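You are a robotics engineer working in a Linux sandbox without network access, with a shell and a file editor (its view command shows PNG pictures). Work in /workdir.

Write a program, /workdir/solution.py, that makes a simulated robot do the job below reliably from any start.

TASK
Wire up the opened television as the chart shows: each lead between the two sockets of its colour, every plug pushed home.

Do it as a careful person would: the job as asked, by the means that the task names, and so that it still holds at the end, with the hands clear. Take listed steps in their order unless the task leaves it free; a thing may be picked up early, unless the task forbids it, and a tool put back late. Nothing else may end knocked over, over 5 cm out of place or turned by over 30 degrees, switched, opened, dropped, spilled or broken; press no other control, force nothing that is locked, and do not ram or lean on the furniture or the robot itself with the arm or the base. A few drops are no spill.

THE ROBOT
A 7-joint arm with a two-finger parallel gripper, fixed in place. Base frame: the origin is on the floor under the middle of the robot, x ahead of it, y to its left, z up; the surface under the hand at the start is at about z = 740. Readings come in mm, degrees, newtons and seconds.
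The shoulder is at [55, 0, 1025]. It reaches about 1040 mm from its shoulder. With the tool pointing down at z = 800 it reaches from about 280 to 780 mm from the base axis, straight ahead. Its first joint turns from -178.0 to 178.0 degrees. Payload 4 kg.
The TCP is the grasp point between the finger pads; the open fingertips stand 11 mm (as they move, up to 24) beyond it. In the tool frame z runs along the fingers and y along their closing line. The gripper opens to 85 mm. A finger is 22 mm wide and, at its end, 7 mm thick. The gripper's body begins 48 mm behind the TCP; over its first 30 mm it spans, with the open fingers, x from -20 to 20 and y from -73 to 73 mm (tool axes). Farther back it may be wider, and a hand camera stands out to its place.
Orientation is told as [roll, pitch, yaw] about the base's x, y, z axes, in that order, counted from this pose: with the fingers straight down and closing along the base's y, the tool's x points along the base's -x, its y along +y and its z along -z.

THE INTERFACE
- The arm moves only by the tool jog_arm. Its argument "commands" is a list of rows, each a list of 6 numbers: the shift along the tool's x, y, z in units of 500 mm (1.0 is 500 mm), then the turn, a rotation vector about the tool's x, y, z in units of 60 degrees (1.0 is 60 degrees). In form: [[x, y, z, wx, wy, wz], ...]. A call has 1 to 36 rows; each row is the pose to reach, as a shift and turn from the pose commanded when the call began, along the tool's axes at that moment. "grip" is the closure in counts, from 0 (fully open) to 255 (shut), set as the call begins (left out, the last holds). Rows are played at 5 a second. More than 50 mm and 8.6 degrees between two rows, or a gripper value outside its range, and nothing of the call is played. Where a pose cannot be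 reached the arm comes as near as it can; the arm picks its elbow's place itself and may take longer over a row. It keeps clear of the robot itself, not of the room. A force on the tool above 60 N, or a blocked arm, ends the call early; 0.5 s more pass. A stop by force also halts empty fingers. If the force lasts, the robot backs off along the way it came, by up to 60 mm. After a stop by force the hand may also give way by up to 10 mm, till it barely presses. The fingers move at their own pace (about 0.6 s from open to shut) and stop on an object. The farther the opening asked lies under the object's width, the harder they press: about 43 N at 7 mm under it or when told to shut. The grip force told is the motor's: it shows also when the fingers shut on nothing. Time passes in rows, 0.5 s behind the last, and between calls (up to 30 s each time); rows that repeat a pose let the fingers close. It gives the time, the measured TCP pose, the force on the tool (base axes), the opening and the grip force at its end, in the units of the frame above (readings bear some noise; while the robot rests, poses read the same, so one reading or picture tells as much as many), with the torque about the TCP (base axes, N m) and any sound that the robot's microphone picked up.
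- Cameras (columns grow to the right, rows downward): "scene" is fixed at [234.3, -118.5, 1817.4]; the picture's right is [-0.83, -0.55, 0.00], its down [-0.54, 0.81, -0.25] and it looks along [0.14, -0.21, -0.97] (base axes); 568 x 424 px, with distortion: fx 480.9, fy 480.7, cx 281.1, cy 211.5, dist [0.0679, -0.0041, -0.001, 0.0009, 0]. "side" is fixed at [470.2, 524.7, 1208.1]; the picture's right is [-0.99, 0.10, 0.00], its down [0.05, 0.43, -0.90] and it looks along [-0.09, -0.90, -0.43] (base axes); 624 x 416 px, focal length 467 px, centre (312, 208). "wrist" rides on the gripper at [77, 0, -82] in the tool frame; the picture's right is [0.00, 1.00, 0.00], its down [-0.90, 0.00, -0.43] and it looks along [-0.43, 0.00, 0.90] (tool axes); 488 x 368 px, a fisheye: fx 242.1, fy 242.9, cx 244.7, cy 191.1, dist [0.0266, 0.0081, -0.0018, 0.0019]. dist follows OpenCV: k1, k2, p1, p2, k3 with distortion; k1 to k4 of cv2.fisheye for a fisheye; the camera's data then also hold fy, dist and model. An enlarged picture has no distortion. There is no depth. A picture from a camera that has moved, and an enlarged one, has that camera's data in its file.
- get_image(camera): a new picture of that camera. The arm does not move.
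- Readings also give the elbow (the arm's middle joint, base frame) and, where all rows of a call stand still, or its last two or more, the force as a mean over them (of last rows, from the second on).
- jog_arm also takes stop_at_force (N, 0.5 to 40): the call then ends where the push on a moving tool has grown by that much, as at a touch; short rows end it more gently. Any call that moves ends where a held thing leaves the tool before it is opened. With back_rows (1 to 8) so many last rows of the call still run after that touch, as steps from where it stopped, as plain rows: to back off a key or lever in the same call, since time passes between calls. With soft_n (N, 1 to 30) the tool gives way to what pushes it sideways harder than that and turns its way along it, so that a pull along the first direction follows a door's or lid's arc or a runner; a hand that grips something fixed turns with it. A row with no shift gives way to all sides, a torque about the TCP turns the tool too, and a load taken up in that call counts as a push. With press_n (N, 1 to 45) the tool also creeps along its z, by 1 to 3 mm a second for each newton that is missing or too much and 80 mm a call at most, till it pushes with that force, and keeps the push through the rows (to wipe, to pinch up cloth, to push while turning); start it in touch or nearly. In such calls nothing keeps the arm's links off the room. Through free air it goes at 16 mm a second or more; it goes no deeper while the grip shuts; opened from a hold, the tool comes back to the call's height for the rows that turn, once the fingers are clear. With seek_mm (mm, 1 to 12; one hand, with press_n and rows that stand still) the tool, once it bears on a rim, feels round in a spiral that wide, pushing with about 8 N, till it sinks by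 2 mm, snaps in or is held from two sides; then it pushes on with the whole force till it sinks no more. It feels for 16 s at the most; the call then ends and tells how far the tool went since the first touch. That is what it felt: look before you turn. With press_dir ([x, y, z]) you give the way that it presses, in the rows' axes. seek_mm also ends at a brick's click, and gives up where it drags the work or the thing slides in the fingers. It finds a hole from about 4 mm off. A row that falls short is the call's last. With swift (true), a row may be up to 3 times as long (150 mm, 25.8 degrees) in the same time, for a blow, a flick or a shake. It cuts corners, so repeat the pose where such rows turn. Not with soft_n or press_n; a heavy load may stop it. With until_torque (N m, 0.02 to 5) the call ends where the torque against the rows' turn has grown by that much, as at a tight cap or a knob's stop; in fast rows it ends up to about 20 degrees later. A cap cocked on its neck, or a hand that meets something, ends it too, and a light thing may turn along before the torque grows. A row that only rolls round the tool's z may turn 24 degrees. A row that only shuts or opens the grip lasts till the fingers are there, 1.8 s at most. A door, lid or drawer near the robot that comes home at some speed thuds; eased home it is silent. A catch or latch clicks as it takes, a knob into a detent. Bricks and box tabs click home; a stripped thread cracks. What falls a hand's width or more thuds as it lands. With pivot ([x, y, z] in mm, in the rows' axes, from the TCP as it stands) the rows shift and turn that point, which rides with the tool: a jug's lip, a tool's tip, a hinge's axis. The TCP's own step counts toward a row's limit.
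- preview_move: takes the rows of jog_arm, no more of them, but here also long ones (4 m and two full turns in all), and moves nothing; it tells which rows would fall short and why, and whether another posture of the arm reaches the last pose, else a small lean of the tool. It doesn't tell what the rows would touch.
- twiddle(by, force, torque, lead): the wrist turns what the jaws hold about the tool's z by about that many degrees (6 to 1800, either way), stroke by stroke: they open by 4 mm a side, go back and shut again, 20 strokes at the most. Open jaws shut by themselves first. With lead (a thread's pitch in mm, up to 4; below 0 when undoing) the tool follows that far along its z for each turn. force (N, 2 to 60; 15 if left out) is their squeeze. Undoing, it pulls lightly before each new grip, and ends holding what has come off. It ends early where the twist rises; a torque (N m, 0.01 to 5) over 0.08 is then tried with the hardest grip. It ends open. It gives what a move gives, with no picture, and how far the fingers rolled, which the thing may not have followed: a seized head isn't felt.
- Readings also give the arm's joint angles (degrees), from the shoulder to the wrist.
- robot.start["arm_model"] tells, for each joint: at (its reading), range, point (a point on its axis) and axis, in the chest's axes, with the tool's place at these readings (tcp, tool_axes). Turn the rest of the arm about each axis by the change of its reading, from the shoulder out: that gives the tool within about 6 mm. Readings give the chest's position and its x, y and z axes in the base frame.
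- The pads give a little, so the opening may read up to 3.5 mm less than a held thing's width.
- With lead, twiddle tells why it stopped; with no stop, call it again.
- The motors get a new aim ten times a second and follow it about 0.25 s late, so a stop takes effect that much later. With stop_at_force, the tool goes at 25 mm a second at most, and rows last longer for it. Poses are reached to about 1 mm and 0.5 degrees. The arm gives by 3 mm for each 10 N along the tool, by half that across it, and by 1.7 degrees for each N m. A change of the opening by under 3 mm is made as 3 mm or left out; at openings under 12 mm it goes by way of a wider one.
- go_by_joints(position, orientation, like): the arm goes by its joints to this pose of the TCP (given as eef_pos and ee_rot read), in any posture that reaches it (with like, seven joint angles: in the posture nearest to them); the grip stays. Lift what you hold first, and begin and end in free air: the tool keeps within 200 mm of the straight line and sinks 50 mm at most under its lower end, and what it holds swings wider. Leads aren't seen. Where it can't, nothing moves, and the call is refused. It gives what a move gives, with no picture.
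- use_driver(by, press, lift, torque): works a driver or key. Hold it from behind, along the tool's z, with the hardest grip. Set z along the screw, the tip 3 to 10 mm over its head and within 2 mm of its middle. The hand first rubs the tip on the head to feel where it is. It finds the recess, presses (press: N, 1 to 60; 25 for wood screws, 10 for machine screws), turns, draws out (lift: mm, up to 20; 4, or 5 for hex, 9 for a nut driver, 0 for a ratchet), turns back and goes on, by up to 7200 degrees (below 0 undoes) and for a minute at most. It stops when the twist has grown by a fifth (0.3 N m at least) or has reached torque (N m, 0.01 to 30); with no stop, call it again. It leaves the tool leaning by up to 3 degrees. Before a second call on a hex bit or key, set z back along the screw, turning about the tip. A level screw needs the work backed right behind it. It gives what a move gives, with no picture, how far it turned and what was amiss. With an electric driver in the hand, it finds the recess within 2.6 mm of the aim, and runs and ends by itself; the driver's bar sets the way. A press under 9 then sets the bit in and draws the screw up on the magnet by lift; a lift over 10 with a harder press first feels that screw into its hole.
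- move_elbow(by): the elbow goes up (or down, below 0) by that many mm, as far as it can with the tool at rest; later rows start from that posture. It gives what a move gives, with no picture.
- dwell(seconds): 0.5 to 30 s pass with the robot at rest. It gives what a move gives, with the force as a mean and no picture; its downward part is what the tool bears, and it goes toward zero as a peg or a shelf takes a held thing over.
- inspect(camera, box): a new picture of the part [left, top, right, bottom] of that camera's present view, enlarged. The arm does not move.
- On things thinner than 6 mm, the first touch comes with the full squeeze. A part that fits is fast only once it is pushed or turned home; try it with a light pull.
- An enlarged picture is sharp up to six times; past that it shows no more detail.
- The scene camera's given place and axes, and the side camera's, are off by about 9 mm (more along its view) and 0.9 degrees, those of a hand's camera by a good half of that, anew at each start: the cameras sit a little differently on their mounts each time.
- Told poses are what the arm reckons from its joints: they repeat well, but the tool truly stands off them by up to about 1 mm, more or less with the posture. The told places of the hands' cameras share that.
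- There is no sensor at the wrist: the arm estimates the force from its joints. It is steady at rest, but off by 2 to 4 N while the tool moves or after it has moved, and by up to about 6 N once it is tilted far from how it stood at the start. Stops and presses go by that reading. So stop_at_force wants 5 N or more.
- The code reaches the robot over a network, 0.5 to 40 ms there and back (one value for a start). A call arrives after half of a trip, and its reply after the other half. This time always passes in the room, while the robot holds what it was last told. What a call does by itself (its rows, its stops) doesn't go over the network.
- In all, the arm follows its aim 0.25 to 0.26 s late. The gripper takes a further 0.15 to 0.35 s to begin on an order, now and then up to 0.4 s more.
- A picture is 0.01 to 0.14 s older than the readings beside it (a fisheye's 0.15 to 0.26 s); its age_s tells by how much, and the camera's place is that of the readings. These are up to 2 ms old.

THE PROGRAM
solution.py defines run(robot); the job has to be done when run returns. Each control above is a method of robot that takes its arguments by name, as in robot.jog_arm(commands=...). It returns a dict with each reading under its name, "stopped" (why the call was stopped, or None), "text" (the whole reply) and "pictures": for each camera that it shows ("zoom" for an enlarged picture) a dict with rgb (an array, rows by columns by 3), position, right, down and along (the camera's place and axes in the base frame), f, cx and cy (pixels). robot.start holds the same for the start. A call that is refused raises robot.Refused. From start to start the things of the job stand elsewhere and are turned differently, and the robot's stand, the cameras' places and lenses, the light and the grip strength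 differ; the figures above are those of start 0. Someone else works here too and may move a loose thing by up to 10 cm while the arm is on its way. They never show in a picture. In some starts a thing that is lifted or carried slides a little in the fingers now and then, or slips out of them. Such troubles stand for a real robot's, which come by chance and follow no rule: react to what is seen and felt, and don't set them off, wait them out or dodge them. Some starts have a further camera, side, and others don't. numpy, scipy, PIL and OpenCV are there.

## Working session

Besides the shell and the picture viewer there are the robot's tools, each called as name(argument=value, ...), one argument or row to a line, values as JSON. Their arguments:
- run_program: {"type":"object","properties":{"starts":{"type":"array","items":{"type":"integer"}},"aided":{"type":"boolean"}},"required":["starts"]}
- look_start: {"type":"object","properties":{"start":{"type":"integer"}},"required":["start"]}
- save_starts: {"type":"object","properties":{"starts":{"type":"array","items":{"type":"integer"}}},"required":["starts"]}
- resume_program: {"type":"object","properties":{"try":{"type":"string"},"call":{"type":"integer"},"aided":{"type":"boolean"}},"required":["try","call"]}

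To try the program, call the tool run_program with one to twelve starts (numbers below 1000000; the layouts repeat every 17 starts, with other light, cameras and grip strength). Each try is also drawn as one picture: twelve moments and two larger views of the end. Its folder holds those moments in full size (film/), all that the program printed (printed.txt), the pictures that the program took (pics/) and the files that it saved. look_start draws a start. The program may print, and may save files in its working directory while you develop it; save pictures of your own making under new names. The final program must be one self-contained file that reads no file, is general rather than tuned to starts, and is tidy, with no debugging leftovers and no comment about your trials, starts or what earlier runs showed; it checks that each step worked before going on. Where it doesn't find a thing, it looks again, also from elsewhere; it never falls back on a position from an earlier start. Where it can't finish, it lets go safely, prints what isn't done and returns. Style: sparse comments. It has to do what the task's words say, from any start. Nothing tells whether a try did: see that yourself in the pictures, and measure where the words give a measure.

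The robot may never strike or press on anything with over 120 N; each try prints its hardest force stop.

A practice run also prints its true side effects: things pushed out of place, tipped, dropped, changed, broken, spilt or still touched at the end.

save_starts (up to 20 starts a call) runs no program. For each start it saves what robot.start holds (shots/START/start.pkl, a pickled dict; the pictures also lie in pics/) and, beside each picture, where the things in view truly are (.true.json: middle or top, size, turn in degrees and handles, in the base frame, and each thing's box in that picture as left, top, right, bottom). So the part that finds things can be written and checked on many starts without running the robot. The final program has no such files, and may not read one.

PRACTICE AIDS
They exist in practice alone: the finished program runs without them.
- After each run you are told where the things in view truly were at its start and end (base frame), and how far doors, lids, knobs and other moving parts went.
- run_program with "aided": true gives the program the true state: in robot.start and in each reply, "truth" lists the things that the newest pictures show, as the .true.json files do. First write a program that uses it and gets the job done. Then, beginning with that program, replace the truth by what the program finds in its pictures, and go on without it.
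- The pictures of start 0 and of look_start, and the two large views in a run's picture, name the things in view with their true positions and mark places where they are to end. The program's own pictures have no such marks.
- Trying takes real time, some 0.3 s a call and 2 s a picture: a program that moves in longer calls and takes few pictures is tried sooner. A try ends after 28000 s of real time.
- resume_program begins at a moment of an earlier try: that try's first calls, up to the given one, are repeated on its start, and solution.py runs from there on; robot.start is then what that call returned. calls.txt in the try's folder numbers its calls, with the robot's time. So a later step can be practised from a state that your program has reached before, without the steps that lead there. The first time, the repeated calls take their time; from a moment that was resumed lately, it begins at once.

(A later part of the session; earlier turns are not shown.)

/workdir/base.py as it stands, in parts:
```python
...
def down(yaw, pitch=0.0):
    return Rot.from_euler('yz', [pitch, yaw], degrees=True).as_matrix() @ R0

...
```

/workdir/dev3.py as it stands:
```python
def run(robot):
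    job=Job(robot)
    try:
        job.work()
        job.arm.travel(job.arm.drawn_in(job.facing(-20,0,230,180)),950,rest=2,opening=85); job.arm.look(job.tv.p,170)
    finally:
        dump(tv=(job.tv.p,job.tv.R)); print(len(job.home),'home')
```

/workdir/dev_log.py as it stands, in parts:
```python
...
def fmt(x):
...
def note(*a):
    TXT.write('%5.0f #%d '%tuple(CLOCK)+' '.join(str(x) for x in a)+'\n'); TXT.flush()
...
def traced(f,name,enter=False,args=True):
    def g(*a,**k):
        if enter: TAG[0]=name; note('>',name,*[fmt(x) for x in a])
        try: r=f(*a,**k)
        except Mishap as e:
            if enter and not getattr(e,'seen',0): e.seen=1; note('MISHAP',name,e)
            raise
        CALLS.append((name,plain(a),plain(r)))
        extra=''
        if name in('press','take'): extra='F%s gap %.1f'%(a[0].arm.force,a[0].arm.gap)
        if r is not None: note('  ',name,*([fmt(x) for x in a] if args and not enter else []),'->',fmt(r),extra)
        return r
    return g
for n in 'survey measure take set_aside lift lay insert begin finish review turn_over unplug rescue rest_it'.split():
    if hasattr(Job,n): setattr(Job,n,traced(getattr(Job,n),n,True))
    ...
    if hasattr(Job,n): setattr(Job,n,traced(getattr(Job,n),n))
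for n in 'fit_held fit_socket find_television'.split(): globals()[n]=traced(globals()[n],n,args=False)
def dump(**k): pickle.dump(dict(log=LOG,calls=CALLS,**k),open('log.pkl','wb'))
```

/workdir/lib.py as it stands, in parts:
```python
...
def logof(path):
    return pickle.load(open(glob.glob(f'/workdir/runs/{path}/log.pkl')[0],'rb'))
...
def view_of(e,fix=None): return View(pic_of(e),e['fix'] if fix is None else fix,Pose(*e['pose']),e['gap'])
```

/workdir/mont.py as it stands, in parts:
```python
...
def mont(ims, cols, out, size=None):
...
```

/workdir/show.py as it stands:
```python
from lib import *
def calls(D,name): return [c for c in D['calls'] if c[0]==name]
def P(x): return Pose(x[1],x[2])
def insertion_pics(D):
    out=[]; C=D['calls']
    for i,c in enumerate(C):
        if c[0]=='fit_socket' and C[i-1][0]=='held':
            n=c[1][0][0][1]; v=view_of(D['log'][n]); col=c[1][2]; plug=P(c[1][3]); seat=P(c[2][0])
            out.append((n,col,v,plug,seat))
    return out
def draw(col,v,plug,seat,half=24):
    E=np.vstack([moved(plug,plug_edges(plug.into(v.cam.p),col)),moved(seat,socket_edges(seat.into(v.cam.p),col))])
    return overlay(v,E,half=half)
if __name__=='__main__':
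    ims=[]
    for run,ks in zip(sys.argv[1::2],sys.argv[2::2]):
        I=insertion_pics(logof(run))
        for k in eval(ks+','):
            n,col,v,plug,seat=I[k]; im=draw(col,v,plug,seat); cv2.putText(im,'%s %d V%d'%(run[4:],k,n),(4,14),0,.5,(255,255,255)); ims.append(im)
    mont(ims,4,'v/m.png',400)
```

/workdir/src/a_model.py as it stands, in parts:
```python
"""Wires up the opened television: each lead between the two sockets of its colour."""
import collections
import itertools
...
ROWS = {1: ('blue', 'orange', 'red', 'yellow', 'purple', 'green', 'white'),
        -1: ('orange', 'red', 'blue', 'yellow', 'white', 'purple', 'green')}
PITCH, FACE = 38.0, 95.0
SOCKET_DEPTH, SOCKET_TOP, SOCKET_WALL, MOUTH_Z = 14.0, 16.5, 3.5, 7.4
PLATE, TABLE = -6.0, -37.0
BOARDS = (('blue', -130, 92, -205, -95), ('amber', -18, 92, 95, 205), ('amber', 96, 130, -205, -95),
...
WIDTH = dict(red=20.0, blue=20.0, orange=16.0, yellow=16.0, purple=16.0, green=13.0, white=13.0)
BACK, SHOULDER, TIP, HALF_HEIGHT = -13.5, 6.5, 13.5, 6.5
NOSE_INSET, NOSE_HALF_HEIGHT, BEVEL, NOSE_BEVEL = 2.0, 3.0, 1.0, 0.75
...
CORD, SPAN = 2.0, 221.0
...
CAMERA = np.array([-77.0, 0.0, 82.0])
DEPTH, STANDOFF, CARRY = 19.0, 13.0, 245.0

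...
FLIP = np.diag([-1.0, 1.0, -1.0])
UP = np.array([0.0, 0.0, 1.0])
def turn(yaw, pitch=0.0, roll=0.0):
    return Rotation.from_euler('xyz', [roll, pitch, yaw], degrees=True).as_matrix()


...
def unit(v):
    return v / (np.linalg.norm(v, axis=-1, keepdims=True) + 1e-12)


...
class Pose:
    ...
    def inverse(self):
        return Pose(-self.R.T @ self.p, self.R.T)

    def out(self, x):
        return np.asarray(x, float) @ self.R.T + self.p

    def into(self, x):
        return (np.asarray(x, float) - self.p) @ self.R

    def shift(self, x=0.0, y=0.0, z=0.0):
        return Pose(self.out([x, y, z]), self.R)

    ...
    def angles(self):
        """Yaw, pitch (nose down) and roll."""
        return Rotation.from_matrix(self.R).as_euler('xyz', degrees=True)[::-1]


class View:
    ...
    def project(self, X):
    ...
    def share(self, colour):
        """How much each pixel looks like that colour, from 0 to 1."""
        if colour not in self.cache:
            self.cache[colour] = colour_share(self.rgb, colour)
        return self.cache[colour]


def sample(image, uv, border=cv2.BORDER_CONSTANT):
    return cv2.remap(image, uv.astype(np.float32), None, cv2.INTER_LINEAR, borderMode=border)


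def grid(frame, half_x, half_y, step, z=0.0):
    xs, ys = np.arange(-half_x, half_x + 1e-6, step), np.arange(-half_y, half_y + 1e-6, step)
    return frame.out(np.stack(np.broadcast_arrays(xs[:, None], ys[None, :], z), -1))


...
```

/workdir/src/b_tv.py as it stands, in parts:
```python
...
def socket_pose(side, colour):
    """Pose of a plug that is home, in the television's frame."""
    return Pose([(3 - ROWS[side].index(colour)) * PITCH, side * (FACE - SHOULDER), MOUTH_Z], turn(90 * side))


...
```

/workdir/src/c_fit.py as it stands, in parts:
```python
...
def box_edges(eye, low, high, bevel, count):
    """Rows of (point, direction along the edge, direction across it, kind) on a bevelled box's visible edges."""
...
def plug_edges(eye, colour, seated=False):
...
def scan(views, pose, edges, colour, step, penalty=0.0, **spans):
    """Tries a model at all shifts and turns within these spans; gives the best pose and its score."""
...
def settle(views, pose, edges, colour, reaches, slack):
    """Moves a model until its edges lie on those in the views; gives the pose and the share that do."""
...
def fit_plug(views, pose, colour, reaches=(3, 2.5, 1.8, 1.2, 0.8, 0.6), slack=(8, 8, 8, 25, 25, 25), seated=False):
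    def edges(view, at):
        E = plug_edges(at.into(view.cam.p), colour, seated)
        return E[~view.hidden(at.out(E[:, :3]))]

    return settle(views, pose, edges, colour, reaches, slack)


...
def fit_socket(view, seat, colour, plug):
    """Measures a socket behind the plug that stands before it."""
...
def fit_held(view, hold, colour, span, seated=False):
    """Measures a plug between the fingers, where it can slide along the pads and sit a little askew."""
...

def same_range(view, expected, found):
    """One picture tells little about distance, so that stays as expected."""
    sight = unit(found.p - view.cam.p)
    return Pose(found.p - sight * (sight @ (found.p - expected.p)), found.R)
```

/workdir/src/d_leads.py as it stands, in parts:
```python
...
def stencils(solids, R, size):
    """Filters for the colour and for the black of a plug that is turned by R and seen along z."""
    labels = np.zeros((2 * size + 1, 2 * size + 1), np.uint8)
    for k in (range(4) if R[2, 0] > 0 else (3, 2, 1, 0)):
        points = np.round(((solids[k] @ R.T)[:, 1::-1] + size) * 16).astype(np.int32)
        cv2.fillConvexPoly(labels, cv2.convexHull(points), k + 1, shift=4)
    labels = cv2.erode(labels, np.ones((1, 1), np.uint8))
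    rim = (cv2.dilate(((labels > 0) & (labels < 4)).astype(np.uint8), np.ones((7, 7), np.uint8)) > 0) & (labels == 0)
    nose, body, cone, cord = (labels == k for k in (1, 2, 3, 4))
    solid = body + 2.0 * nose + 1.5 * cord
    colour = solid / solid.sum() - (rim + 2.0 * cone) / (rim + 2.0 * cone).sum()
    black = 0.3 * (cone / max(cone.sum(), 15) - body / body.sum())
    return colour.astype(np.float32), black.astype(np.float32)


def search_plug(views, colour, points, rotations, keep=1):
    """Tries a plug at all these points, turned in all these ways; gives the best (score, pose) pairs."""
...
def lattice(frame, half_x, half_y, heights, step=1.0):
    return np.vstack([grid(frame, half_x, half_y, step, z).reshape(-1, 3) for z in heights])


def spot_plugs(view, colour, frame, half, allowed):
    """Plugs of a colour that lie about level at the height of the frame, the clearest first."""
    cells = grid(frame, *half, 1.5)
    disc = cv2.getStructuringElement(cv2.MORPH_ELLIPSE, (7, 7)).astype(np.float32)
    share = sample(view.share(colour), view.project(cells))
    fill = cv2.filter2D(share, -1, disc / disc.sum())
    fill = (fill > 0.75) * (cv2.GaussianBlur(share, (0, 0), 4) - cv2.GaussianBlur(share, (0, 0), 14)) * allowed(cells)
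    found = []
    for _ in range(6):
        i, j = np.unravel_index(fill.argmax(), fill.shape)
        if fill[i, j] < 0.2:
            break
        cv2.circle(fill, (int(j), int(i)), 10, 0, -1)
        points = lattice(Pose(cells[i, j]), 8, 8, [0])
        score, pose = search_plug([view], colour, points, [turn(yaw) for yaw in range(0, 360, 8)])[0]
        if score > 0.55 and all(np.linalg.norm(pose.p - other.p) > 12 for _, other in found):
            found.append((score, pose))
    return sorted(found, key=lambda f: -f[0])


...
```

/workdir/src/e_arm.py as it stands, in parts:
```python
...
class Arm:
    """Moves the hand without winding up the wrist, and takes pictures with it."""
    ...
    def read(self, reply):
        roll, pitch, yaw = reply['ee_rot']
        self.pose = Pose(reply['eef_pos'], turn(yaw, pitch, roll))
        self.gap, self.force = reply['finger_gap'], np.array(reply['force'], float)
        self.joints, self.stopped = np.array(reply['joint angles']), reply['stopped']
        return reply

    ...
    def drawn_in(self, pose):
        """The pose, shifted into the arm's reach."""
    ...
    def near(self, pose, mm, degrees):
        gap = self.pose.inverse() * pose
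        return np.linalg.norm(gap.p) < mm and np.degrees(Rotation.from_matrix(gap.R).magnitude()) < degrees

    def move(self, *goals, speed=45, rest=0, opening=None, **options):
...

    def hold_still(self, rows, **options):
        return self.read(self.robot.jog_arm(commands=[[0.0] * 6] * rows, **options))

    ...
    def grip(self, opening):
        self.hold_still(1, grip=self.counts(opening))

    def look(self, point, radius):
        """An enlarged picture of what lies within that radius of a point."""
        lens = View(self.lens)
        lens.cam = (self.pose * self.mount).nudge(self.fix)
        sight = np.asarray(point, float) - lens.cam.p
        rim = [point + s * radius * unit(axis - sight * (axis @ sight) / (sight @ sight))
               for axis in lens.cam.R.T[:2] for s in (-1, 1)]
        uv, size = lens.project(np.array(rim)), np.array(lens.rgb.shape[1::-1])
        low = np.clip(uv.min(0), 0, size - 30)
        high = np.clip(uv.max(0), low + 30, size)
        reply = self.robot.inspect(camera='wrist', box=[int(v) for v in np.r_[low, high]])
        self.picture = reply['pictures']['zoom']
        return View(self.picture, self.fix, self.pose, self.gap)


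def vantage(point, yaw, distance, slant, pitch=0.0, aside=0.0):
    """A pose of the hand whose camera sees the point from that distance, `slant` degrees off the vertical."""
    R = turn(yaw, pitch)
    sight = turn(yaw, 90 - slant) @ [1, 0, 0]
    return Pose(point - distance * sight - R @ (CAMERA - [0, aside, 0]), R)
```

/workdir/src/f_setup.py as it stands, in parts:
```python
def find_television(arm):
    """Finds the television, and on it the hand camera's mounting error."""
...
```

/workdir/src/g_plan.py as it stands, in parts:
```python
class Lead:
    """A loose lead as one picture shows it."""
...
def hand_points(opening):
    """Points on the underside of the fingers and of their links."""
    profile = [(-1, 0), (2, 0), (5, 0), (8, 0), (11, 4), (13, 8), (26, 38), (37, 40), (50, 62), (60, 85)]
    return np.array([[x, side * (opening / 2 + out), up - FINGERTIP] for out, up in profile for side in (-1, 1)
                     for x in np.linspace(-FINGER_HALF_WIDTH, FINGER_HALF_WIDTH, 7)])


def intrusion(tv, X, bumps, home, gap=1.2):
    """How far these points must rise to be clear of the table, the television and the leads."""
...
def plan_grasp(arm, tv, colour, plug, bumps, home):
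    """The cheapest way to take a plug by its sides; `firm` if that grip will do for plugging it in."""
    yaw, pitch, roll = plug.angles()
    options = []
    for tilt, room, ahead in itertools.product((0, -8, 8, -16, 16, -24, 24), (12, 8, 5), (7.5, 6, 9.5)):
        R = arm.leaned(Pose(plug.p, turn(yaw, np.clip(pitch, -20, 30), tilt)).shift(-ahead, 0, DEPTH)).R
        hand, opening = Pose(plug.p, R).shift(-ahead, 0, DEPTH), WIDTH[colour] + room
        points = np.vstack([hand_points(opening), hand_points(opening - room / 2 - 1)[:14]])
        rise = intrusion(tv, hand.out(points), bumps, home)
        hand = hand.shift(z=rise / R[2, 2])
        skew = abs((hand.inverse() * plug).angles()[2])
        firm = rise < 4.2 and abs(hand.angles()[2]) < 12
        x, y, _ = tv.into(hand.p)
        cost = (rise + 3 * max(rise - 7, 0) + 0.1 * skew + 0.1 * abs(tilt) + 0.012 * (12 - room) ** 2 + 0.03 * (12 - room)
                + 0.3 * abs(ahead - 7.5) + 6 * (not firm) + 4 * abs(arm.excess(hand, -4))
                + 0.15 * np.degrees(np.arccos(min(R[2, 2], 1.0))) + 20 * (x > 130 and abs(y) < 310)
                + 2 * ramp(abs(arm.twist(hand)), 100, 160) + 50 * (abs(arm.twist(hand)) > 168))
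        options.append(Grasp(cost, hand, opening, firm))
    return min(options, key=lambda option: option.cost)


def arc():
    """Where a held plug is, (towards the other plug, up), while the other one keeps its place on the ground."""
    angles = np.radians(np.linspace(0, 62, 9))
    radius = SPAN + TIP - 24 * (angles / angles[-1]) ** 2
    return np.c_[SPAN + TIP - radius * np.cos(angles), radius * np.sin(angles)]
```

```bash
cd /workdir && python3 - <<'EOF'
def sub(f,a,b,n=1):
    s=open(f).read(); assert a in s,(f,a); open(f,'w').write(s.replace(a,b) if n==0 else s.replace(a,b,n))
sub('src/e_arm.py',"self.picture = reply['pictures']['zoom']","self.picture = dict(reply['pictures']['zoom'], position=self.pose.out(self.mount.p))")
sub('src/e_arm.py',"    def hold_still(self","""    def raise_elbow(self):
        if abs(self.joints[2]) > 20:
            try:
                self.read(self.robot.move_elbow(by=250))
            except self.robot.Refused:
                pass

    def hold_still(self""")
sub('src/a_model.py',"PLATE, TABLE = -6.0, -37.0","PLATE, TABLE = -6.0, -36.5")
sub('src/a_model.py',"19.0, 13.0, 245.0","19.0, 15.0, 245.0")
sub('src/d_leads.py',"    labels = cv2.erode(labels, np.ones((1, 1), np.uint8))\n","")
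sub('src/d_leads.py',"    for _ in range(6):\n","    for _ in range(10):\n")
sub('src/c_fit.py',"def same_range(",'''def fit_joint(view, seat, colour):
    """How far a plug stands out of its socket, seen from above; None if there is no plug."""
    half = WIDTH[colour] / 2 + SOCKET_WALL

    def socket(_, at):
        E = box_edges(at.into(view.cam.p), (SHOULDER, -half, -MOUTH_Z),
                      (SHOULDER + SOCKET_DEPTH, half, SOCKET_TOP - MOUTH_Z), BEVEL, (10, 14, 1))
        return E[(E[:, 2] > 2) & ((E[:, 0] > SHOULDER + BEVEL) | (np.abs(E[:, 1]) > half - SOCKET_WALL))]

    def plug(_, at):
        E = plug_edges(at.into(view.cam.p), colour, True)
        return E[E[:, 0] < SHOULDER - 2]

    seat, _ = scan([view], seat, socket, colour, 0.3, 0.03, x=(-3, 3), y=(-3, 3))
    seat, _ = settle([view], seat, socket, colour, (0.8, 0.6), (1, 1, 0.1, 0.1, 0.1, 0.3))
    found, _ = scan([view], seat, plug, colour, 0.3, x=(-9, 1.5), y=(-0.6, 0.6))
    found, agreement = settle([view], found, plug, colour, (0.8, 0.6), (1, 0.5, 0.1, 0.3, 0.3, 1))
    filled = sample(view.share(colour), view.project(grid(found.shift(-4), 7, 4, 1, HALF_HEIGHT))).mean()
    return -seat.into(found.p)[0] if agreement > 0.4 and filled > 0.5 else None


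def same_range(''')
sub('src/g_plan.py',"turn(yaw, np.clip(pitch, -20, 30), tilt))","turn(yaw, np.clip(pitch, -20, 30), np.clip(roll, -25, 25) + tilt))")
sub('src/g_plan.py',"firm = rise < 4.2 and abs(hand.angles()[2]) < 12","firm = rise < 4.2 and skew < 12")
sub('src/g_plan.py',"0.1 * skew + 0.1 * abs(tilt)","0.3 * skew")
EOF
cat > src/h_job.py <<'EOF'
class Mishap(Exception):
    """A step did not work and is to be tried anew."""


# Where to look for loose plugs: the middle and the half sizes of each zone, and the plugs' height there.
INSIDE = ((0, 0), (230, 260), 8)
BESIDE = [((50, side * 400), (270, 240), TABLE + 7) for side in (1, -1)]
BEYOND = [((100, side * 620), (300, 260), TABLE + 7) for side in (1, -1)]


class Job:
    def __init__(self, robot):
        self.arm, self.tv, self.home = Arm(robot), None, set()
        self.tries, self.misses, self.holding = collections.Counter(), [], None

    def height(self, z):
        return self.tv.p[2] + z

    def facing(self, x, y, z, yaw):
        return self.tv * Pose([x, y, z], turn(yaw))

    def seat(self, side, colour):
        return self.tv * socket_pose(side, colour)

    def overhang(self, side, colour):
        """Where the free end of a lead comes to lie when it has been laid across from the other socket."""
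        return self.facing(socket_pose(-side, colour).p[0], side * (SPAN - FACE + SHOULDER), 17, 90 * side)

    def ends_home(self, colour):
        return sum((side, colour) in self.home for side in ROWS)

    def doubt(self, colour, plug):
        return sum(c == colour and np.linalg.norm(p - plug.p) < 15 for c, p in self.misses)

    def survey(self, zone, colours):
        """The loose leads in a zone."""
        arm, tv, ((x, y), half, level) = self.arm, self.tv, zone
        arm.travel(arm.drawn_in(self.facing(x - 50, y * 0.88, level + 293, 180)), self.height(170), rest=2, opening=85)
        arm.raise_elbow()
        view = arm.look(tv.out([0.6 * x, y, level]), 230 if y else 250)

        def free(colour, X):
            q = tv.into(X)
            on_top = (np.abs(q[..., 0]) < 170) & (np.abs(q[..., 1]) < 218)
            allowed = (q[..., 0] > -190) & (~on_top | (zone is INSIDE))
            for side in ROWS:
                q = self.seat(side, colour).into(X)
                start = BACK - 6 if (side, colour) in self.home else SHOULDER - 1
                allowed &= ~((np.abs(q[..., 1]) < 17) & (q[..., 0] > start) & (q[..., 0] < SHOULDER + SOCKET_DEPTH + 3))
            return allowed

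        leads = []
        for colour in colours:
            found = spot_plugs(view, colour, tv.shift(x, y, level), half, lambda X: free(colour, X))
            found = [(score - 0.2 * self.doubt(colour, plug), plug) for score, plug in found if self.doubt(colour, plug) < 3]
            if found:
                found.sort(key=lambda f: -f[0])
                leads.append(Lead(view, colour, found[:1] if self.ends_home(colour) else found, self.height(level - 4)))
        return leads

    def measure(self, colour, guess, spread):
        """Looks at a plug from above, on either side, and from behind."""
        arm, views, yaw = self.arm, [], guess.angles()[0]
        for distance, slant, aside in ((165, 0, 40), (165, 0, -40), (185, 30, 0)):
            pose = vantage(guess.p, yaw, distance, slant, 0, aside)
            arm.travel(arm.drawn_in(pose.lift(max(0, self.height(55) - pose.p[2]))), self.height(70), rest=2,
                       opening=WIDTH[colour] + 12)
            views.append(arm.look(guess.p, 26 + spread))
        points = lattice(Pose(guess.p, turn(yaw)), spread, spread, np.arange(-0.8 * spread, spread, 1.5), 1.5)
        rotations = [turn(yaw + a, b, c) for a in range(-24, 25, 8) for b in (-12, 0, 12, 24) for c in (-25, 0, 25, 90)]
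        fits = [(score, *fit_plug(views, pose, colour)) for score, pose in search_plug(views, colour, points, rotations, 6)]
        score, plug, agreement = max(fits, key=lambda fit: fit[0] + fit[2])
        if score < 0.55 or agreement < 0.45:
            self.misses.append((colour, guess.p))
            raise Mishap('the %s plug is not where it was seen' % colour)
        return plug

    def take(self, colour, plug, grasp):
        """Grips a plug; gives its pose in the hand."""
        arm = self.arm
        arm.travel(grasp.hand.shift(z=28), self.height(60), speed=25, opening=grasp.opening)
        arm.move(grasp.hand, speed=5, rest=1, stop_at_force=12)
        short = grasp.hand.into(arm.pose.p)[2]
        if (arm.pose.inverse() * plug).p[2] < -27 or not arm.near(grasp.hand.shift(z=short), 3, 3):
            self.misses.append((colour, plug.p))
            raise Mishap('the fingers met something beside the %s plug' % colour)
        if short > 1.5:
            arm.move(arm.pose.shift(z=1 if arm.stopped else short), rest=1)
        arm.grip(0)
        if not -3 < arm.gap - WIDTH[colour] < 3.5:
            self.misses.append((colour, plug.p))
            raise Mishap('the fingers did not close on the %s plug' % colour)
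        self.holding = colour
        seen = arm.pose.inverse() * plug
        _, pitch, roll = seen.angles()
        askew = max(arm.gap - WIDTH[colour] - 0.2, 0) * 5
        return Pose(seen.p * [1, 0, 1], turn(0, pitch, np.clip(roll, -askew, askew)))

    def held(self, colour, hold, view=None, seated=False):
        """Checks how the plug sits between the fingers."""
        view = view or self.arm.look((self.arm.pose * hold).p, 28)
        hold, agreement = fit_held(view, hold, colour, 8, seated)
        if agreement < 0.3:
            raise Mishap('the %s plug sits badly in the fingers' % colour)
        return hold

    def carry(self, colour, *goals, **options):
        if not self.arm.move(*goals, **options) or self.arm.gap < WIDTH[colour] - 4:
            raise Mishap('the %s plug was lost or caught on the way' % colour)

    def let_go(self, rise=45):
        self.holding = None
        self.arm.grip(self.arm.gap + 7)
        self.arm.move(self.arm.pose.shift(z=20), self.arm.pose.lift(rise), speed=12, rest=1)

    def put_down(self):
        """Lowers whatever the hand still holds, lets go and rises."""
        arm = self.arm
        if self.holding and arm.gap > 6:
            under = arm.pose.out(np.vstack([hand_points(arm.gap), grid(Pose([7.5, 0, -26]), 14, 8, 4).reshape(-1, 3)]))
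            room = 600 - intrusion(self.tv, under - 600 * UP, np.zeros((0, 4)), self.home)
            if room > 3:
                arm.move(arm.pose.lift(2 - room), speed=5, stop_at_force=8)
        self.let_go(max(45, self.height(90) - arm.pose.p[2]))

    def set_aside(self, colour, plug, hold):
        """Draws a held plug away from the television and lays it down."""
        away = self.tv.R[:, 1] * np.sign(self.tv.into(plug.p)[1]) * 45
        place = Pose(np.r_[(plug.p + away)[:2], self.height(TABLE + HALF_HEIGHT + 2)], turn(plug.angles()[0]))
        place = place * hold.inverse()
        self.carry(colour, self.arm.pose.lift(14), place.lift(14), place, speed=8, rest=1)
        self.let_go()

    def lift(self, colour, hold, towards):
        """Peels the lead off the table till it hangs free."""
        arm, start = self.arm, self.arm.pose
        way = unit((towards - start.p) * [1, 1, 0])
        level = turn(start.angles()[0]) @ hold.R.T
        places = self.tv.into([start.p + along * way + up * UP for along, up in arc()[1:]])
        places[:, 0] = np.minimum(places[:, 0], max(self.tv.into(start.p)[0], 90))
        places[:, 2] = np.minimum(places[:, 2], CARRY)
        x, y, _ = places[-1]
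        poses = [arm.drawn_in(Pose(self.tv.out(p), level)) for p in [*places, (x, y, CARRY), (min(x, 20), y, CARRY)]]
        self.carry(colour, start.lift(10), *poses, speed=30)

    def lay(self, colour, hold, side):
        """Brings the hanging lead over the television and lays it across, its held plug before the socket."""
        front = self.seat(side, colour).shift(x=-STANDOFF)
        plugs = [front.shift(4 - along, 0, up) for along, up in arc()[:1:-1]] + [front.shift(-1, 0, 26)]
        x, y, _ = self.tv.into(plugs[0].p)
        above = [self.facing(at, y, CARRY - DEPTH, 90 * side) for at in (min(x, 0), x)]
        self.carry(colour, *[plug * hold.inverse() for plug in above], speed=35, rest=3)
        self.carry(colour, *[plug * hold.inverse() for plug in plugs], speed=16)

    def press(self, way, newtons, rows):
        """Pushes along that way; gives how far along it the hand then stands."""
        self.arm.hold_still(rows, press_n=newtons, press_dir=(FLIP @ self.arm.pose.R.T @ way).tolist())
        return self.arm.pose.p @ way

    def insert(self, colour, hold, side):
        """Lines the held plug up with its socket and pushes it in, harder and off centre only if it must."""
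        arm, seat = self.arm, self.seat(side, colour)
        way, travel = seat.R[:, 0], 0
        for aside, up, newtons in ((0, 0, 0), (0, 0, 33), (0, 1.5, 33), (0, -1.5, 33), (1.2, 0, 33), (-1.2, 0, 33), (0, 0, 42)):
            self.carry(colour, seat.shift(-STANDOFF) * hold.inverse(), speed=5, rest=2, stop_at_force=12)
            view = arm.look(seat.out([-5, 0, 0]), 30)
            hold = self.held(colour, hold, view)
            found, agreement = fit_socket(view, seat, colour, arm.pose * hold)
            if agreement > 0.45:
                seat = found
            if not -27 < hold.p[2] < -12 or not 1 < hold.p[0] < 15:
                break
            self.carry(colour, seat.shift(SHOULDER - TIP - 2, aside, up + 0.3) * hold.inverse(), speed=4, rest=2)
            touch = self.press(way, 6, 5)
            late = seat.into((arm.pose * hold).p)[0] + TIP - SHOULDER
            travel = self.press(way, 26, 6) - touch
            if 1.5 < travel < 6 or (newtons and travel < 6):
                travel = self.press(way, max(newtons, 33), 6) - touch
            self.press(way, 2, 4)
            before, hold = hold, self.held(colour, hold, seated=True)
            travel += min((hold.p - before.p)[0] / 0.6 + 0.7, 0)
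            if travel > 3.5:
                break
            if abs(late) > 1:
                sight = hold.p - CAMERA
                hold = Pose(hold.p - sight * np.clip(late, -3, 3) / sight[0], hold.R)
            arm.move(arm.pose.shift(x=-5), speed=3, rest=1)
        if travel <= 3.5:
            raise Mishap('the %s plug does not go in' % colour)
        self.let_go()
        self.secure(side, colour)

    def gape(self, side, colour):
        arm, seat = self.arm, self.seat(side, colour)
        arm.travel(arm.drawn_in(vantage(seat.p, seat.angles()[0], 155, 0)), self.height(70), speed=30, rest=2)
        return fit_joint(arm.look(seat.p, 32), seat, colour)

    def secure(self, side, colour):
        """Looks whether a plug is home and pushes it again if it is not quite."""
        seat = self.seat(side, colour)
        self.home.discard((side, colour))
        gape = self.gape(side, colour)
        for newtons in (33, 38, 44):
            if gape is None or not (0.9 if newtons < 35 else 1.2) < gape < 6:
                break
            plug = seat.shift(-gape)
            self.take(colour, plug, plan_grasp(self.arm, self.tv, colour, plug, np.zeros((0, 4)), self.home))
            for force, rows in ((15, 3), (newtons, 6), (2, 4)):
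                self.press(seat.R[:, 0], force, rows)
            self.let_go()
            gape = self.gape(side, colour)
        if gape is None or gape > 1.2:
            raise Mishap('the %s plug is not home' % colour)
        self.home.add((side, colour))

    def begin(self, leads):
        """Takes the lead that comes away most easily and plugs in one end."""
        arm, options = self.arm, []
        for lead in leads:
            bumps = np.vstack([np.zeros((0, 4))] + [other.bumps() for other in leads if other is not lead])
            for k, plug in enumerate(lead.plugs):
                cost = plan_grasp(arm, self.tv, lead.colour, plug, bumps, self.home).cost + 15 * lead.covered
                options.append((cost + 2 * self.tries[lead.colour] + 6 * self.doubt(lead.colour, plug), lead, k, bumps))
        _, lead, k, bumps = min(options, key=lambda option: option[0])
        colour = lead.colour
        self.tries[colour] += 1
        x, y, _ = self.tv.into(lead.plugs[k].p)
        plug = self.measure(colour, lead.plugs[k], 12 if abs(y) > 230 else 20)
        grasp = plan_grasp(arm, self.tv, colour, plug, bumps, self.home)
        hold = self.take(colour, plug, grasp)
        if abs(y) > 215 and not (grasp.firm and hold.p[2] > -DEPTH - 5):
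            return self.set_aside(colour, plug, hold)
        hold = self.held(colour, hold)
        self.lift(colour, hold, lead.plugs[1 - k].p if len(lead.plugs) > 1 else plug.out([-SPAN, 0, 0]))
        side = min(ROWS, key=lambda s: plan_grasp(arm, self.tv, colour, self.overhang(-s, colour), bumps[:0], self.home).cost - s / 2)
        self.lay(colour, hold, side)
        self.insert(colour, hold, side)

    def locate(self, side, colour):
        """The free end of a lead whose other end is home."""
        guess = self.overhang(side, colour)
        if self.doubt(colour, guess) < 2:
            with contextlib.suppress(Mishap):
                return self.measure(colour, guess, 20)
        for zone in [INSIDE] + BESIDE:
            for lead in self.survey(zone, [colour]):
                if np.linalg.norm(lead.plugs[0].p - self.seat(-side, colour).p) < SPAN + 30:
                    return self.measure(colour, lead.plugs[0], 20)
        raise Mishap('the free end of the %s lead is not to be seen' % colour)

    def finish(self, colour):
        """Plugs in the second end of a lead."""
        arm, side = self.arm, 1 if (-1, colour) in self.home else -1
        self.tries[colour] += 1
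        plug = self.locate(side, colour)
        grasp = plan_grasp(arm, self.tv, colour, plug, np.zeros((0, 4)), self.home)
        hold = self.held(colour, self.take(colour, plug, grasp))
        slack = unit((self.seat(-side, colour).p - plug.p) * [1, 1, 0])
        high = Pose(np.r_[(plug.p + 25 * slack)[:2], self.height(36)], turn(plug.angles()[0]))
        front = self.seat(side, colour).shift(-STANDOFF, 0, 26)
        self.carry(colour, Pose(arm.pose.p + 6 * slack + 14 * UP, arm.pose.R), high * hold.inverse(),
                   front * hold.inverse(), speed=12)
        self.insert(colour, hold, side)

    def review(self):
        for side, colour in sorted(self.home, key=lambda socket: tuple(socket_pose(*socket).p[1::-1])):
            self.secure(side, colour)

    def step(self, zones):
        """Does the next thing that is to be done; False if there is none."""
        pending = sorted((c for c in WIDTH if self.ends_home(c) < 2 and self.tries[c] < 12), key=self.tries.get)
        half_done = [c for c in pending if self.ends_home(c)]
        loose = [c for c in pending if not self.ends_home(c)]
        if half_done and (self.tries[half_done[0]] < 6 or not loose):
            self.finish(half_done[0])
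            return True
        for least in (1.15, 0.9) if loose else ():
            for zone in list(zones):
                leads = [lead for lead in self.survey(zone, loose) if lead.clarity > least]
                if leads:
                    zones.sort(key=lambda other: other is not zone)
                    self.begin(leads)
                    return True
        self.tries.update(dict.fromkeys(loose, 6))
        return bool(pending)

    def work(self):
        self.tv, zones = find_television(self.arm), BESIDE + [INSIDE] + BEYOND
        for _ in range(80):
            try:
                if not self.step(zones):
                    return self.review()
            except Mishap as mishap:
                print('Trying again:', mishap)
                self.put_down()


EOF
sed -i 's/^import collections$/import collections\nimport contextlib/' src/a_model.py
sed -i 's/key=self.tries.get)/key=lambda c: self.tries[c])/' src/h_job.py
python3 - <<'EOF'
s=open('/workdir/dev_log.py').read()
s=s.replace("begin finish review turn_over unplug rescue rest_it","begin finish review turn_over put_down secure locate")
s=s.replace("'fit_held fit_socket find_television'","'fit_held fit_socket fit_joint find_television'")
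s=s.replace("if name in('press','take'): extra='F%s gap %.1f'%(a[0].arm.force,a[0].arm.gap)","if name in('press','take'): extra='F%s gap %.1f %s j3 %.0f'%(a[0].arm.force,a[0].arm.gap,fmt(a[0].arm.pose),a[0].arm.joints[2])")
s=s.replace("if args and not enter else []","if args and not enter else []").replace("*([fmt(x) for x in a] if","*([fmt(x) for x in a[2*(name=='press'):]] if")
s=s.replace("if r is not None: note","if r is not None or name=='gape': note")
s+='''
_print=print
def print(*a):
    note('PRINT',*a)
'''
open('/workdir/dev_log.py','w').write(s)
s=open('/workdir/dev3.py').read().replace("print(len","_print(len"); open('/workdir/dev3.py','w').write(s)
EOF
cat > summ.py <<'EOF'
import sys,glob,re
for pat in sys.argv[1:]:
  for d in sorted(glob.glob(f'runs/{pat}*'),key=lambda d:(d.split('_')[0],int(re.sub(r'\D','',d.split('start')[1])))):
    try: T=open(d+'/log.txt').read().splitlines()
    except: continue
    G=[l.split('->')[1].strip() for l in T if ' gape ' in l]; g=[float(x) for x in G if x!='None']; out=''; ev=[]; ins=False
    for l in T:
        m=re.search(r'> insert +(\w+) .* (-?1)$',l)
        if m: out+=' '+m[1][:2]+('L' if m[2]=='1' else 'R'); ins=True
        if '> secure' in l: ins=False
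        m=re.search(r'press +(\d+) \d+ -> (\S+)',l)
        if m and not ins and int(m[1])>30: out+='+'
        if m and ins:
            n,x=int(m[1]),float(m[2])
            if n==6: t0=x; out+=':'
            elif n>6: out+='%.0f'%(x-t0)+('' if n==26 else '!')
        if re.search('MISHAP|STOPPED|SOUND|> set_aside|> turn_over|DROP|Error',l): ev.append('    '+re.sub(r'stopped in row \d+: |; the commanded.*?(?= P\()','',l)[:125])
    print(d[5:],'t',T[-1].split()[0],'gape %.1f..%.1f none %d'%(min(g+[9]),max(g+[-9]),len(G)-len(g)),out)
    if ev: print('\n'.join(ev[:14]))
EOF
./build.sh dev_log.py dev3.py
```

```text
(no output)
```

run_program(
  starts=[3,5,10,11],
)

```text
start 3: the program ran to its end; ended at 571 s after 406 calls; force stops 0; side effects: none; picture: runs/019_start3/film.png
truly, at the start (base frame, mm): red lead middle [362.0, 283.0, 744.0]; red plug middle [252.0, 288.0, 746.0], turned 86.0 degrees; red plug middle [473.0, 279.0, 747.0], turned -91.0 degrees; green lead middle [428.0, 281.0, 743.0]; green plug middle [325.0, 322.0, 746.0], turned 68.0 degrees; green plug middle [530.0, 239.0, 746.0], turned -111.0 degrees; orange lead middle [364.0, 366.0, 744.0]; orange plug middle [257.0, 339.0, 746.0], turned 104.0 degrees; orange plug middle [471.0, 392.0, 747.0], turned -76.0 degrees; purple lead middle [433.0, 384.0, 743.0]; purple plug middle [333.0, 432.0, 746.0], turned 65.0 degrees; purple plug middle [532.0, 337.0, 746.0], turned -115.0 degrees; yellow lead middle [399.0, -284.0, 743.0]; yellow plug middle [289.0, -289.0, 746.0], turned 93.0 degrees; yellow plug middle [510.0, -279.0, 746.0], turned -87.0 degrees; blue lead middle [511.0, -293.0, 743.0]
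truly, at the end (base frame, mm): red lead middle [474.0, 10.0, 778.0]; red plug middle [476.0, -88.0, 785.0], turned 179.0 degrees; red plug middle [438.0, 88.0, 784.0], turned 0.0 degrees; green lead middle [320.0, -1.0, 777.0]; green plug middle [324.0, 88.0, 784.0], turned 0.0 degrees; green plug middle [286.0, -88.0, 784.0], turned 179.0 degrees; orange lead middle [509.0, 10.0, 778.0]; orange plug middle [514.0, -88.0, 785.0], turned 179.0 degrees; orange plug middle [476.0, 88.0, 785.0], turned 0.0 degrees; purple lead middle [351.0, -1.0, 777.0]; purple plug middle [362.0, 88.0, 784.0], turned 1.0 degrees; purple plug middle [324.0, -88.0, 784.0], turned -180.0 degrees; yellow lead middle [420.0, 3.0, 778.0]; yellow plug middle [400.0, 88.0, 784.0], turned 0.0 degrees; yellow plug middle [400.0, -88.0, 785.0], turned 180.0 degrees; blue lead middle [474.0, 1.0, 779.0]
14 home

start 5: the program ran to its end; ended at 581 s after 410 calls; force stops 0; side effects: none; picture: runs/019_start5/film.png
truly, at the start (base frame, mm): red lead middle [437.0, -133.0, 743.0]; red plug middle [346.0, -70.0, 746.0], turned 55.0 degrees; red plug middle [527.0, -197.0, 746.0], turned -125.0 degrees; green lead middle [554.0, -142.0, 743.0]; green plug middle [479.0, -61.0, 746.0], turned 44.0 degrees; green plug middle [630.0, -221.0, 746.0], turned -134.0 degrees; orange lead middle [501.0, -111.0, 745.0]; orange plug middle [401.0, -63.0, 746.0], turned 60.0 degrees; orange plug middle [605.0, -144.0, 747.0], turned -100.0 degrees; purple lead middle [651.0, -59.0, 743.0]; purple plug middle [581.0, 26.0, 746.0], turned 39.0 degrees; purple plug middle [720.0, -146.0, 746.0], turned -141.0 degrees; yellow lead middle [60.0, -584.0, 743.0]; yellow plug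 middle [30.0, -477.0, 746.0], turned 15.0 degrees; yellow plug middle [88.0, -691.0, 746.0], turned -165.0 degrees; blue lead middle [105.0, -642.0, 745.0]
truly, at the end (base frame, mm): red lead middle [340.0, -401.0, 779.0]; red plug middle [372.0, -318.0, 785.0], turned -45.0 degrees; red plug middle [274.0, -470.0, 784.0], turned 135.0 degrees; green lead middle [217.0, -289.0, 777.0]; green plug middle [292.0, -238.0, 784.0], turned -44.0 degrees; green plug middle [140.0, -335.0, 784.0], turned 135.0 degrees; orange lead middle [332.0, -413.0, 777.0]; orange plug middle [301.0, -497.0, 785.0], turned 136.0 degrees; orange plug middle [399.0, -345.0, 785.0], turned -46.0 degrees; purple lead middle [253.0, -326.0, 777.0]; purple plug middle [319.0, -264.0, 784.0], turned -44.0 degrees; purple plug middle [167.0, -362.0, 785.0], turned 135.0 degrees; yellow lead middle [276.0, -353.0, 778.0]; yellow plug middle [346.0, -291.0, 784.0], turned -45.0 degrees; yellow plug middle [220.0, -416.0, 785.0], turned 135.0 degrees; blue lead middle [338.0, -409.0, 779.0]
14 home

start 10: the program ran to its end; ended at 693 s after 503 calls; force stops 0; side effects: none; picture: runs/019_start10/film.png
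truly, at the start (base frame, mm): red lead middle [651.0, -177.0, 743.0]; red plug middle [564.0, -110.0, 746.0], turned 52.0 degrees; red plug middle [738.0, -246.0, 746.0], turned -128.0 degrees; green lead middle [616.0, -94.0, 743.0]; green plug middle [547.0, -8.0, 746.0], turned 39.0 degrees; green plug middle [685.0, -180.0, 746.0], turned -141.0 degrees; orange lead middle [662.0, -60.0, 743.0]; orange plug middle [597.0, 30.0, 746.0], turned 35.0 degrees; orange plug middle [725.0, -150.0, 746.0], turned -145.0 degrees; purple lead middle [736.0, 6.0, 743.0]; purple plug middle [703.0, 112.0, 746.0], turned 17.0 degrees; purple plug middle [768.0, -100.0, 746.0], turned -163.0 degrees; yellow lead middle [186.0, -532.0, 743.0]; yellow plug middle [97.0, -465.0, 746.0], turned 53.0 degrees; yellow plug middle [273.0, -599.0, 746.0], turned -127.0 degrees; blue lead middle [260.0, -552.0, 743.0]
truly, at the end (base frame, mm): red lead middle [406.0, -366.0, 778.0]; red plug middle [478.0, -283.0, 785.0], turned -45.0 degrees; red plug middle [334.0, -449.0, 783.0], turned 137.0 degrees; green lead middle [328.0, -258.0, 777.0]; green plug middle [398.0, -202.0, 785.0], turned -44.0 degrees; green plug middle [246.0, -300.0, 785.0], turned 136.0 degrees; orange lead middle [438.0, -378.0, 778.0]; orange plug middle [407.0, -461.0, 785.0], turned 136.0 degrees; orange plug middle [505.0, -309.0, 785.0], turned -45.0 degrees; purple lead middle [354.0, -284.0, 777.0]; purple plug middle [425.0, -229.0, 784.0], turned -45.0 degrees; purple plug middle [273.0, -327.0, 785.0], turned 136.0 degrees; yellow lead middle [405.0, -330.0, 778.0]; yellow plug middle [452.0, -256.0, 785.0], turned -44.0 degrees; yellow plug middle [327.0, -381.0, 785.0], turned 134.0 degrees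; blue lead middle [444.0, -372.0, 779.0]
13 home

start 11: the program ran to its end; ended at 898 s after 630 calls; force stops 0; side effects: none; picture: runs/019_start11/film.png
truly, at the start (base frame, mm): red lead middle [600.0, -375.0, 745.0]; red plug middle [543.0, -281.0, 747.0], turned 31.0 degrees; red plug middle [657.0, -470.0, 746.0], turned -148.0 degrees; green lead middle [522.0, -313.0, 745.0]; green plug middle [452.0, -228.0, 746.0], turned 42.0 degrees; green plug middle [586.0, -402.0, 755.0], turned -147.0 degrees; orange lead middle [579.0, -333.0, 744.0]; orange plug middle [481.0, -282.0, 747.0], turned 63.0 degrees; orange plug middle [677.0, -385.0, 746.0], turned -118.0 degrees; purple lead middle [691.0, -161.0, 743.0]; purple plug middle [590.0, -116.0, 746.0], turned 66.0 degrees; purple plug middle [791.0, -206.0, 746.0], turned -114.0 degrees; yellow lead middle [153.0, -691.0, 743.0]; yellow plug middle [68.0, -619.0, 746.0], turned 50.0 degrees; yellow plug middle [237.0, -762.0, 746.0], turned -130.0 degrees; blue lead middle [142.0, -814.0, 744.0]
truly, at the end (base frame, mm): red lead middle [376.0, -528.0, 777.0]; red plug middle [345.0, -611.0, 784.0], turned 135.0 degrees; red plug middle [443.0, -459.0, 784.0], turned -45.0 degrees; green lead middle [291.0, -433.0, 777.0]; green plug middle [362.0, -379.0, 785.0], turned -44.0 degrees; green plug middle [211.0, -477.0, 785.0], turned 135.0 degrees; orange lead middle [403.0, -555.0, 778.0]; orange plug middle [372.0, -638.0, 785.0], turned 135.0 degrees; orange plug middle [470.0, -486.0, 785.0], turned -45.0 degrees; purple lead middle [323.0, -467.0, 777.0]; purple plug middle [390.0, -406.0, 784.0], turned -44.0 degrees; purple plug middle [238.0, -504.0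, 785.0], turned 135.0 degrees; yellow lead middle [345.0, -494.0, 778.0]; yellow plug middle [416.0, -432.0, 785.0], turned -44.0 degrees; yellow plug middle [291.0, -558.0, 784.0], turned 135.0 degrees; blue lead middle [420.0, -592.0, 791.0]
13 home
```

```bash
cd /workdir && python3 summ.py 019; grep -n "red" runs/019_start10/log.txt | cut -c1-210 | sed -n 8,40p
```

```text
019_start3 t 566 gape -0.6..0.3 none 0  reR:66! reL:7 orR:6 orL:66! puL:6 puR:6 grL:55! grR:7 blL:66! blR:6 yeL:66! yeR:7 whL:6 whR:66!
019_start5 t 577 gape -0.5..0.6 none 0  orR:6 orL:7 puL:37! puR:6 grL:6 grR:7 reR:7 reL:66! blL:1:6 blR:7 yeL:7 yeR:6 whL:55! whR:7
019_start10 t 689 gape -0.8..0.2 none 0  orR:48! orL:66! puL:66! puR:7 grL:66! grR:6 reL:6 yeL:6 yeR:7 whL:6 whR:7 blL:7 blR:6
      310 #209 MISHAP take the fingers did not close on the red plug
      322 #219 MISHAP take the fingers met something beside the red plug
      334 #229 MISHAP take the fingers met something beside the red plug
      346 #239 MISHAP take the fingers met something beside the red plug
      358 #249 MISHAP take the fingers met something beside the red plug
      521 #363 > set_aside  blue P(188.12 -465.91 746.99|129.8 -0.7 1.7) P(8.19 0.00 -25.02|-0.0 -0.2 1.0)
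      603 #423 MISHAP take the fingers met something beside the red plug
      615 #433 MISHAP take the fingers met something beside the red plug
      627 #443 MISHAP take the fingers met something beside the red plug
      639 #453 MISHAP take the fingers met something beside the red plug
      651 #463 MISHAP take the fingers met something beside the red plug
      662 #473 MISHAP take the fingers met something beside the red plug
019_start11 t 894 gape -0.8..0.5 none 0  puL:7 puR:7 reR:1:23!:7 reL:22!:7 grL:66! grR:6 orR:6 orL:6 yeL:66! yeR:1:17! whL:7 whR:7 blL:22!:6
      220 #157 > set_aside  orange P(481.61 -283.17 745.37|152.9 1.8 -1.9) P(7.16 -0.00 -26.52|0.0 0.4 -1.5)
      465 #331 > set_aside  blue P(34.05 -785.79 750.38|165.3 -2.6 -3.1) P(7.00 -0.00 -18.84|0.0 -3.6 0.0)
      560 #396 MISHAP measure the blue plug is not where it was seen
      572 #406 MISHAP measure the blue plug is not where it was seen
      586 #416 MISHAP measure the blue plug is not where it was seen
      599 #426 MISHAP measure the blue plug is not where it was seen
      629 #446 MISHAP measure the blue plug is not where it was seen
      662 #468 MISHAP take the fingers met something beside the blue plug
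      696 #490 MISHAP take the fingers met something beside the blue plug
      726 #510 MISHAP measure the blue plug is not where it was seen
      760 #532 MISHAP take the fingers met something beside the blue plug
      790 #552 MISHAP measure the blue plug is not where it was seen
94:  188 #125    survey -> [L(red cov0.0 cl1.88 [[734.0, -246.0], [563.0, -111.0]]), L(green cov0.0 cl1.88 [[681.0, -180.0], [547.0, -9.0]])] 
95:  188 #125 > begin  [L(red cov0.0 cl1.88 [[734.0, -246.0], [563.0, -111.0]]), L(green cov0.0 cl1.88 [[681.0, -180.0], [547.0, -9.0]])]
138:  255 #173 > survey  [[50, 400], [270, 240], -29.50] [red, blue, yellow, white]
139:  260 #175    survey -> [L(red cov0.0 cl1.88 [[734.0, -246.0], [562.0, -111.0]])] 
140:  260 #175 > begin  [L(red cov0.0 cl1.88 [[734.0, -246.0], [562.0, -111.0]])]
141:  260 #175 > measure  red P(561.99 -111.22 748.28|144.0 0.0 0.0) 12
143:  265 #181 > take  red P(561.64 -110.81 745.44|141.7 -0.8 2.8) G(3.9 P(568.43 -114.79 767.75|141.7 -0.8 2.8) o32 True)
146:  270 #185    held  red P(6.35 -0.00 -21.63|0.0 -0.1 -0.1) -> P(6.97 0.03 -21.05|0.3 -0.5 -0.4) 
147:  270 #185 > lift  red P(6.97 0.03 -21.05|0.3 -0.5 -0.4) [ 734.17 -245.69  748.27]
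148:  275 #186 > lay  red P(6.97 0.03 -21.05|0.3 -0.5 -0.4) 1
149:  283 #188 > insert  red P(6.97 0.03 -21.05|0.3 -0.5 -0.4) 1
151:  286 #190    held  red P(6.97 0.03 -21.05|0.3 -0.5 -0.4) V59 -> P(6.93 0.11 -21.10|0.6 -0.8 -0.7) 
157:  292 #195    held  red P(6.93 0.11 -21.10|0.6 -0.8 -0.7) -> P(6.82 0.16 -21.20|0.6 -2.3 -0.7) 
158:  294 #197 > secure  1 red
160:  296 #199    gape  1 red -> 0.22 
161:  296 #199 > finish  red
162:  296 #199 > locate  -1 red
163:  296 #199 > measure  red P(320.64 -437.80 794.77|-135.3 0.0 -0.0) 20
166:  305 #206 > take  red P(332.43 -448.11 791.90|-129.8 10.4 2.4) G(23.9 P(328.90 -439.03 818.78|-129.8 10.4 18.4) o32 False)
167:  310 #209 MISHAP take the fingers did not close on the red plug
168:  310 #209 PRINT Trying again: the fingers did not close on the red plug
170:  313 #211 > finish  red
171:  313 #211 > locate  -1 red
172:  313 #211 > measure  red P(320.64 -437.80 794.77|-135.3 0.0 -0.0) 20
175:  318 #217 > take  red P(333.07 -448.07 783.66|-134.2 -4.8 2.5) G(51.1 P(329.11 -430.18 813.64|-134.2 -4.8 26.5) o32 False)
176:  322 #219 MISHAP take the fingers met something beside the red plug
177:  322 #219 PRINT Trying again: the fingers met something beside the red plug
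179:  325 #221 > finish  red
180:  325 #221 > locate  -1 red
181:  325 #221 > measure  red P(320.64 -437.80 794.77|-135.3 0.0 -0.0) 20
184:  330 #227 > take  red P(332.89 -448.53 782.93|-133.9 -4.8 1.9) G(55.6 P(327.74 -431.56 814.16|-133.9 -4.8 25.9) o32 False)
185:  334 #229 MISHAP take the fingers met something beside the red plug
186:  334 #229 PRINT Trying again: the fingers met something beside the red plug
```

```bash
cd /workdir && grep -n "" runs/019_start11/log.txt | cut -c1-230 | awk -F: '$1>=1' | grep -A42 "> lay  blue" | grep -v "fit_\|PRINT" | cut -d: -f2-; cat > last.py <<'EOF'
from show import *
ims=[]
for a in sys.argv[2:]:
    run,ns=a.split(':'); D=logof(run)
    for n in eval(ns+','):
        im=view_of(D['log'][n]).rgb[...,::-1].copy(); im=cv2.resize(im,(int(sys.argv[1]),int(sys.argv[1])*im.shape[0]//im.shape[1]),interpolation=cv2.INTER_AREA); cv2.putText(im,'%s V%d'%(run[4:],n%len(D['log'])),(4,14),0,.5,(0,255,255)); ims.append(im)
mont(ims,min(len(ims),max(2,1500//int(sys.argv[1]))),'v/m.png')
EOF
python3 last.py 700 019_start11:-1 019_start10:-1
```

```text
  832 #579 > lay  blue P(7.18 -0.03 -20.56|-0.4 0.6 0.7) 1
  842 #581 > insert  blue P(7.18 -0.03 -20.56|-0.4 0.6 0.7) 1
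  844 #583    held  blue P(7.18 -0.03 -20.56|-0.4 0.6 0.7) V199 -> P(7.48 -0.18 -20.29|-0.0 -0.9 0.8) 
  847 #585    press 6 5 -> -24.17 F[-2.8 -4.7 -0.3] gap 20.5 P(487.50 -522.50 804.00|45.0 1.3 -0.9) j3 24
  849 #586    press 26 6 -> -22.47 F[-13.5 -20.8  -1.9] gap 20.5 P(488.60 -521.20 804.60|44.2 2.7 -0.9) j3 25
  851 #587    press 33 6 -> -22.26 F[-18.3 -27.6  -2.5] gap 20.5 P(488.70 -521.00 804.80|43.9 3.4 -1.0) j3 25
  852 #588    press 2 4 -> -20.99 F[-3.7 -3.4  0.4] gap 20.5 P(489.70 -520.20 804.10|44.9 1.2 -0.8) j3 24
  852 #589    held  blue P(7.48 -0.18 -20.29|-0.0 -0.9 0.8) -> P(7.55 -0.15 -20.23|-0.3 -3.6 0.9) 
  855 #592    held  blue P(6.30 -0.15 -18.73|-0.3 -3.6 0.9) V201 -> P(6.10 -0.11 -18.91|-0.2 1.4 0.9) 
  858 #594    press 6 5 -> -24.45 F[-3.2 -3.8 -0.9] gap 20.1 P(487.30 -522.70 803.30|44.8 -0.9 -0.8) j3 23
  860 #595    press 26 6 -> -18.02 F[-14.2 -17.7  -0.3] gap 20.1 P(491.70 -518.00 803.70|44.3 0.2 -0.9) j3 24
  861 #596    press 2 4 -> -18.30 F[-4.2 -2.4  0.4] gap 20.1 P(491.60 -518.30 803.40|44.9 -0.9 -0.7) j3 23
  861 #597    held  blue P(6.10 -0.11 -18.91|-0.2 1.4 0.9) -> P(6.08 -0.20 -18.93|-0.1 4.4 0.9) 
  864 #599 > secure  1 blue
  866 #601    gape  1 blue -> 0.14 
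  866 #601 > review 
  866 #601 > secure  -1 green
  872 #604    gape  -1 green -> -0.03 
  872 #604 > secure  -1 purple
  874 #606    gape  -1 purple -> 0.08 
  874 #606 > secure  -1 white
  875 #608    gape  -1 white -> 0.49 
  875 #608 > secure  -1 yellow
  876 #610    gape  -1 yellow -> -0.02 
  876 #610 > secure  -1 red
  878 #612    gape  -1 red -> 0.11 
  878 #612 > secure  -1 orange
  879 #614    gape  -1 orange -> -0.77 
  879 #614 > secure  1 white
```

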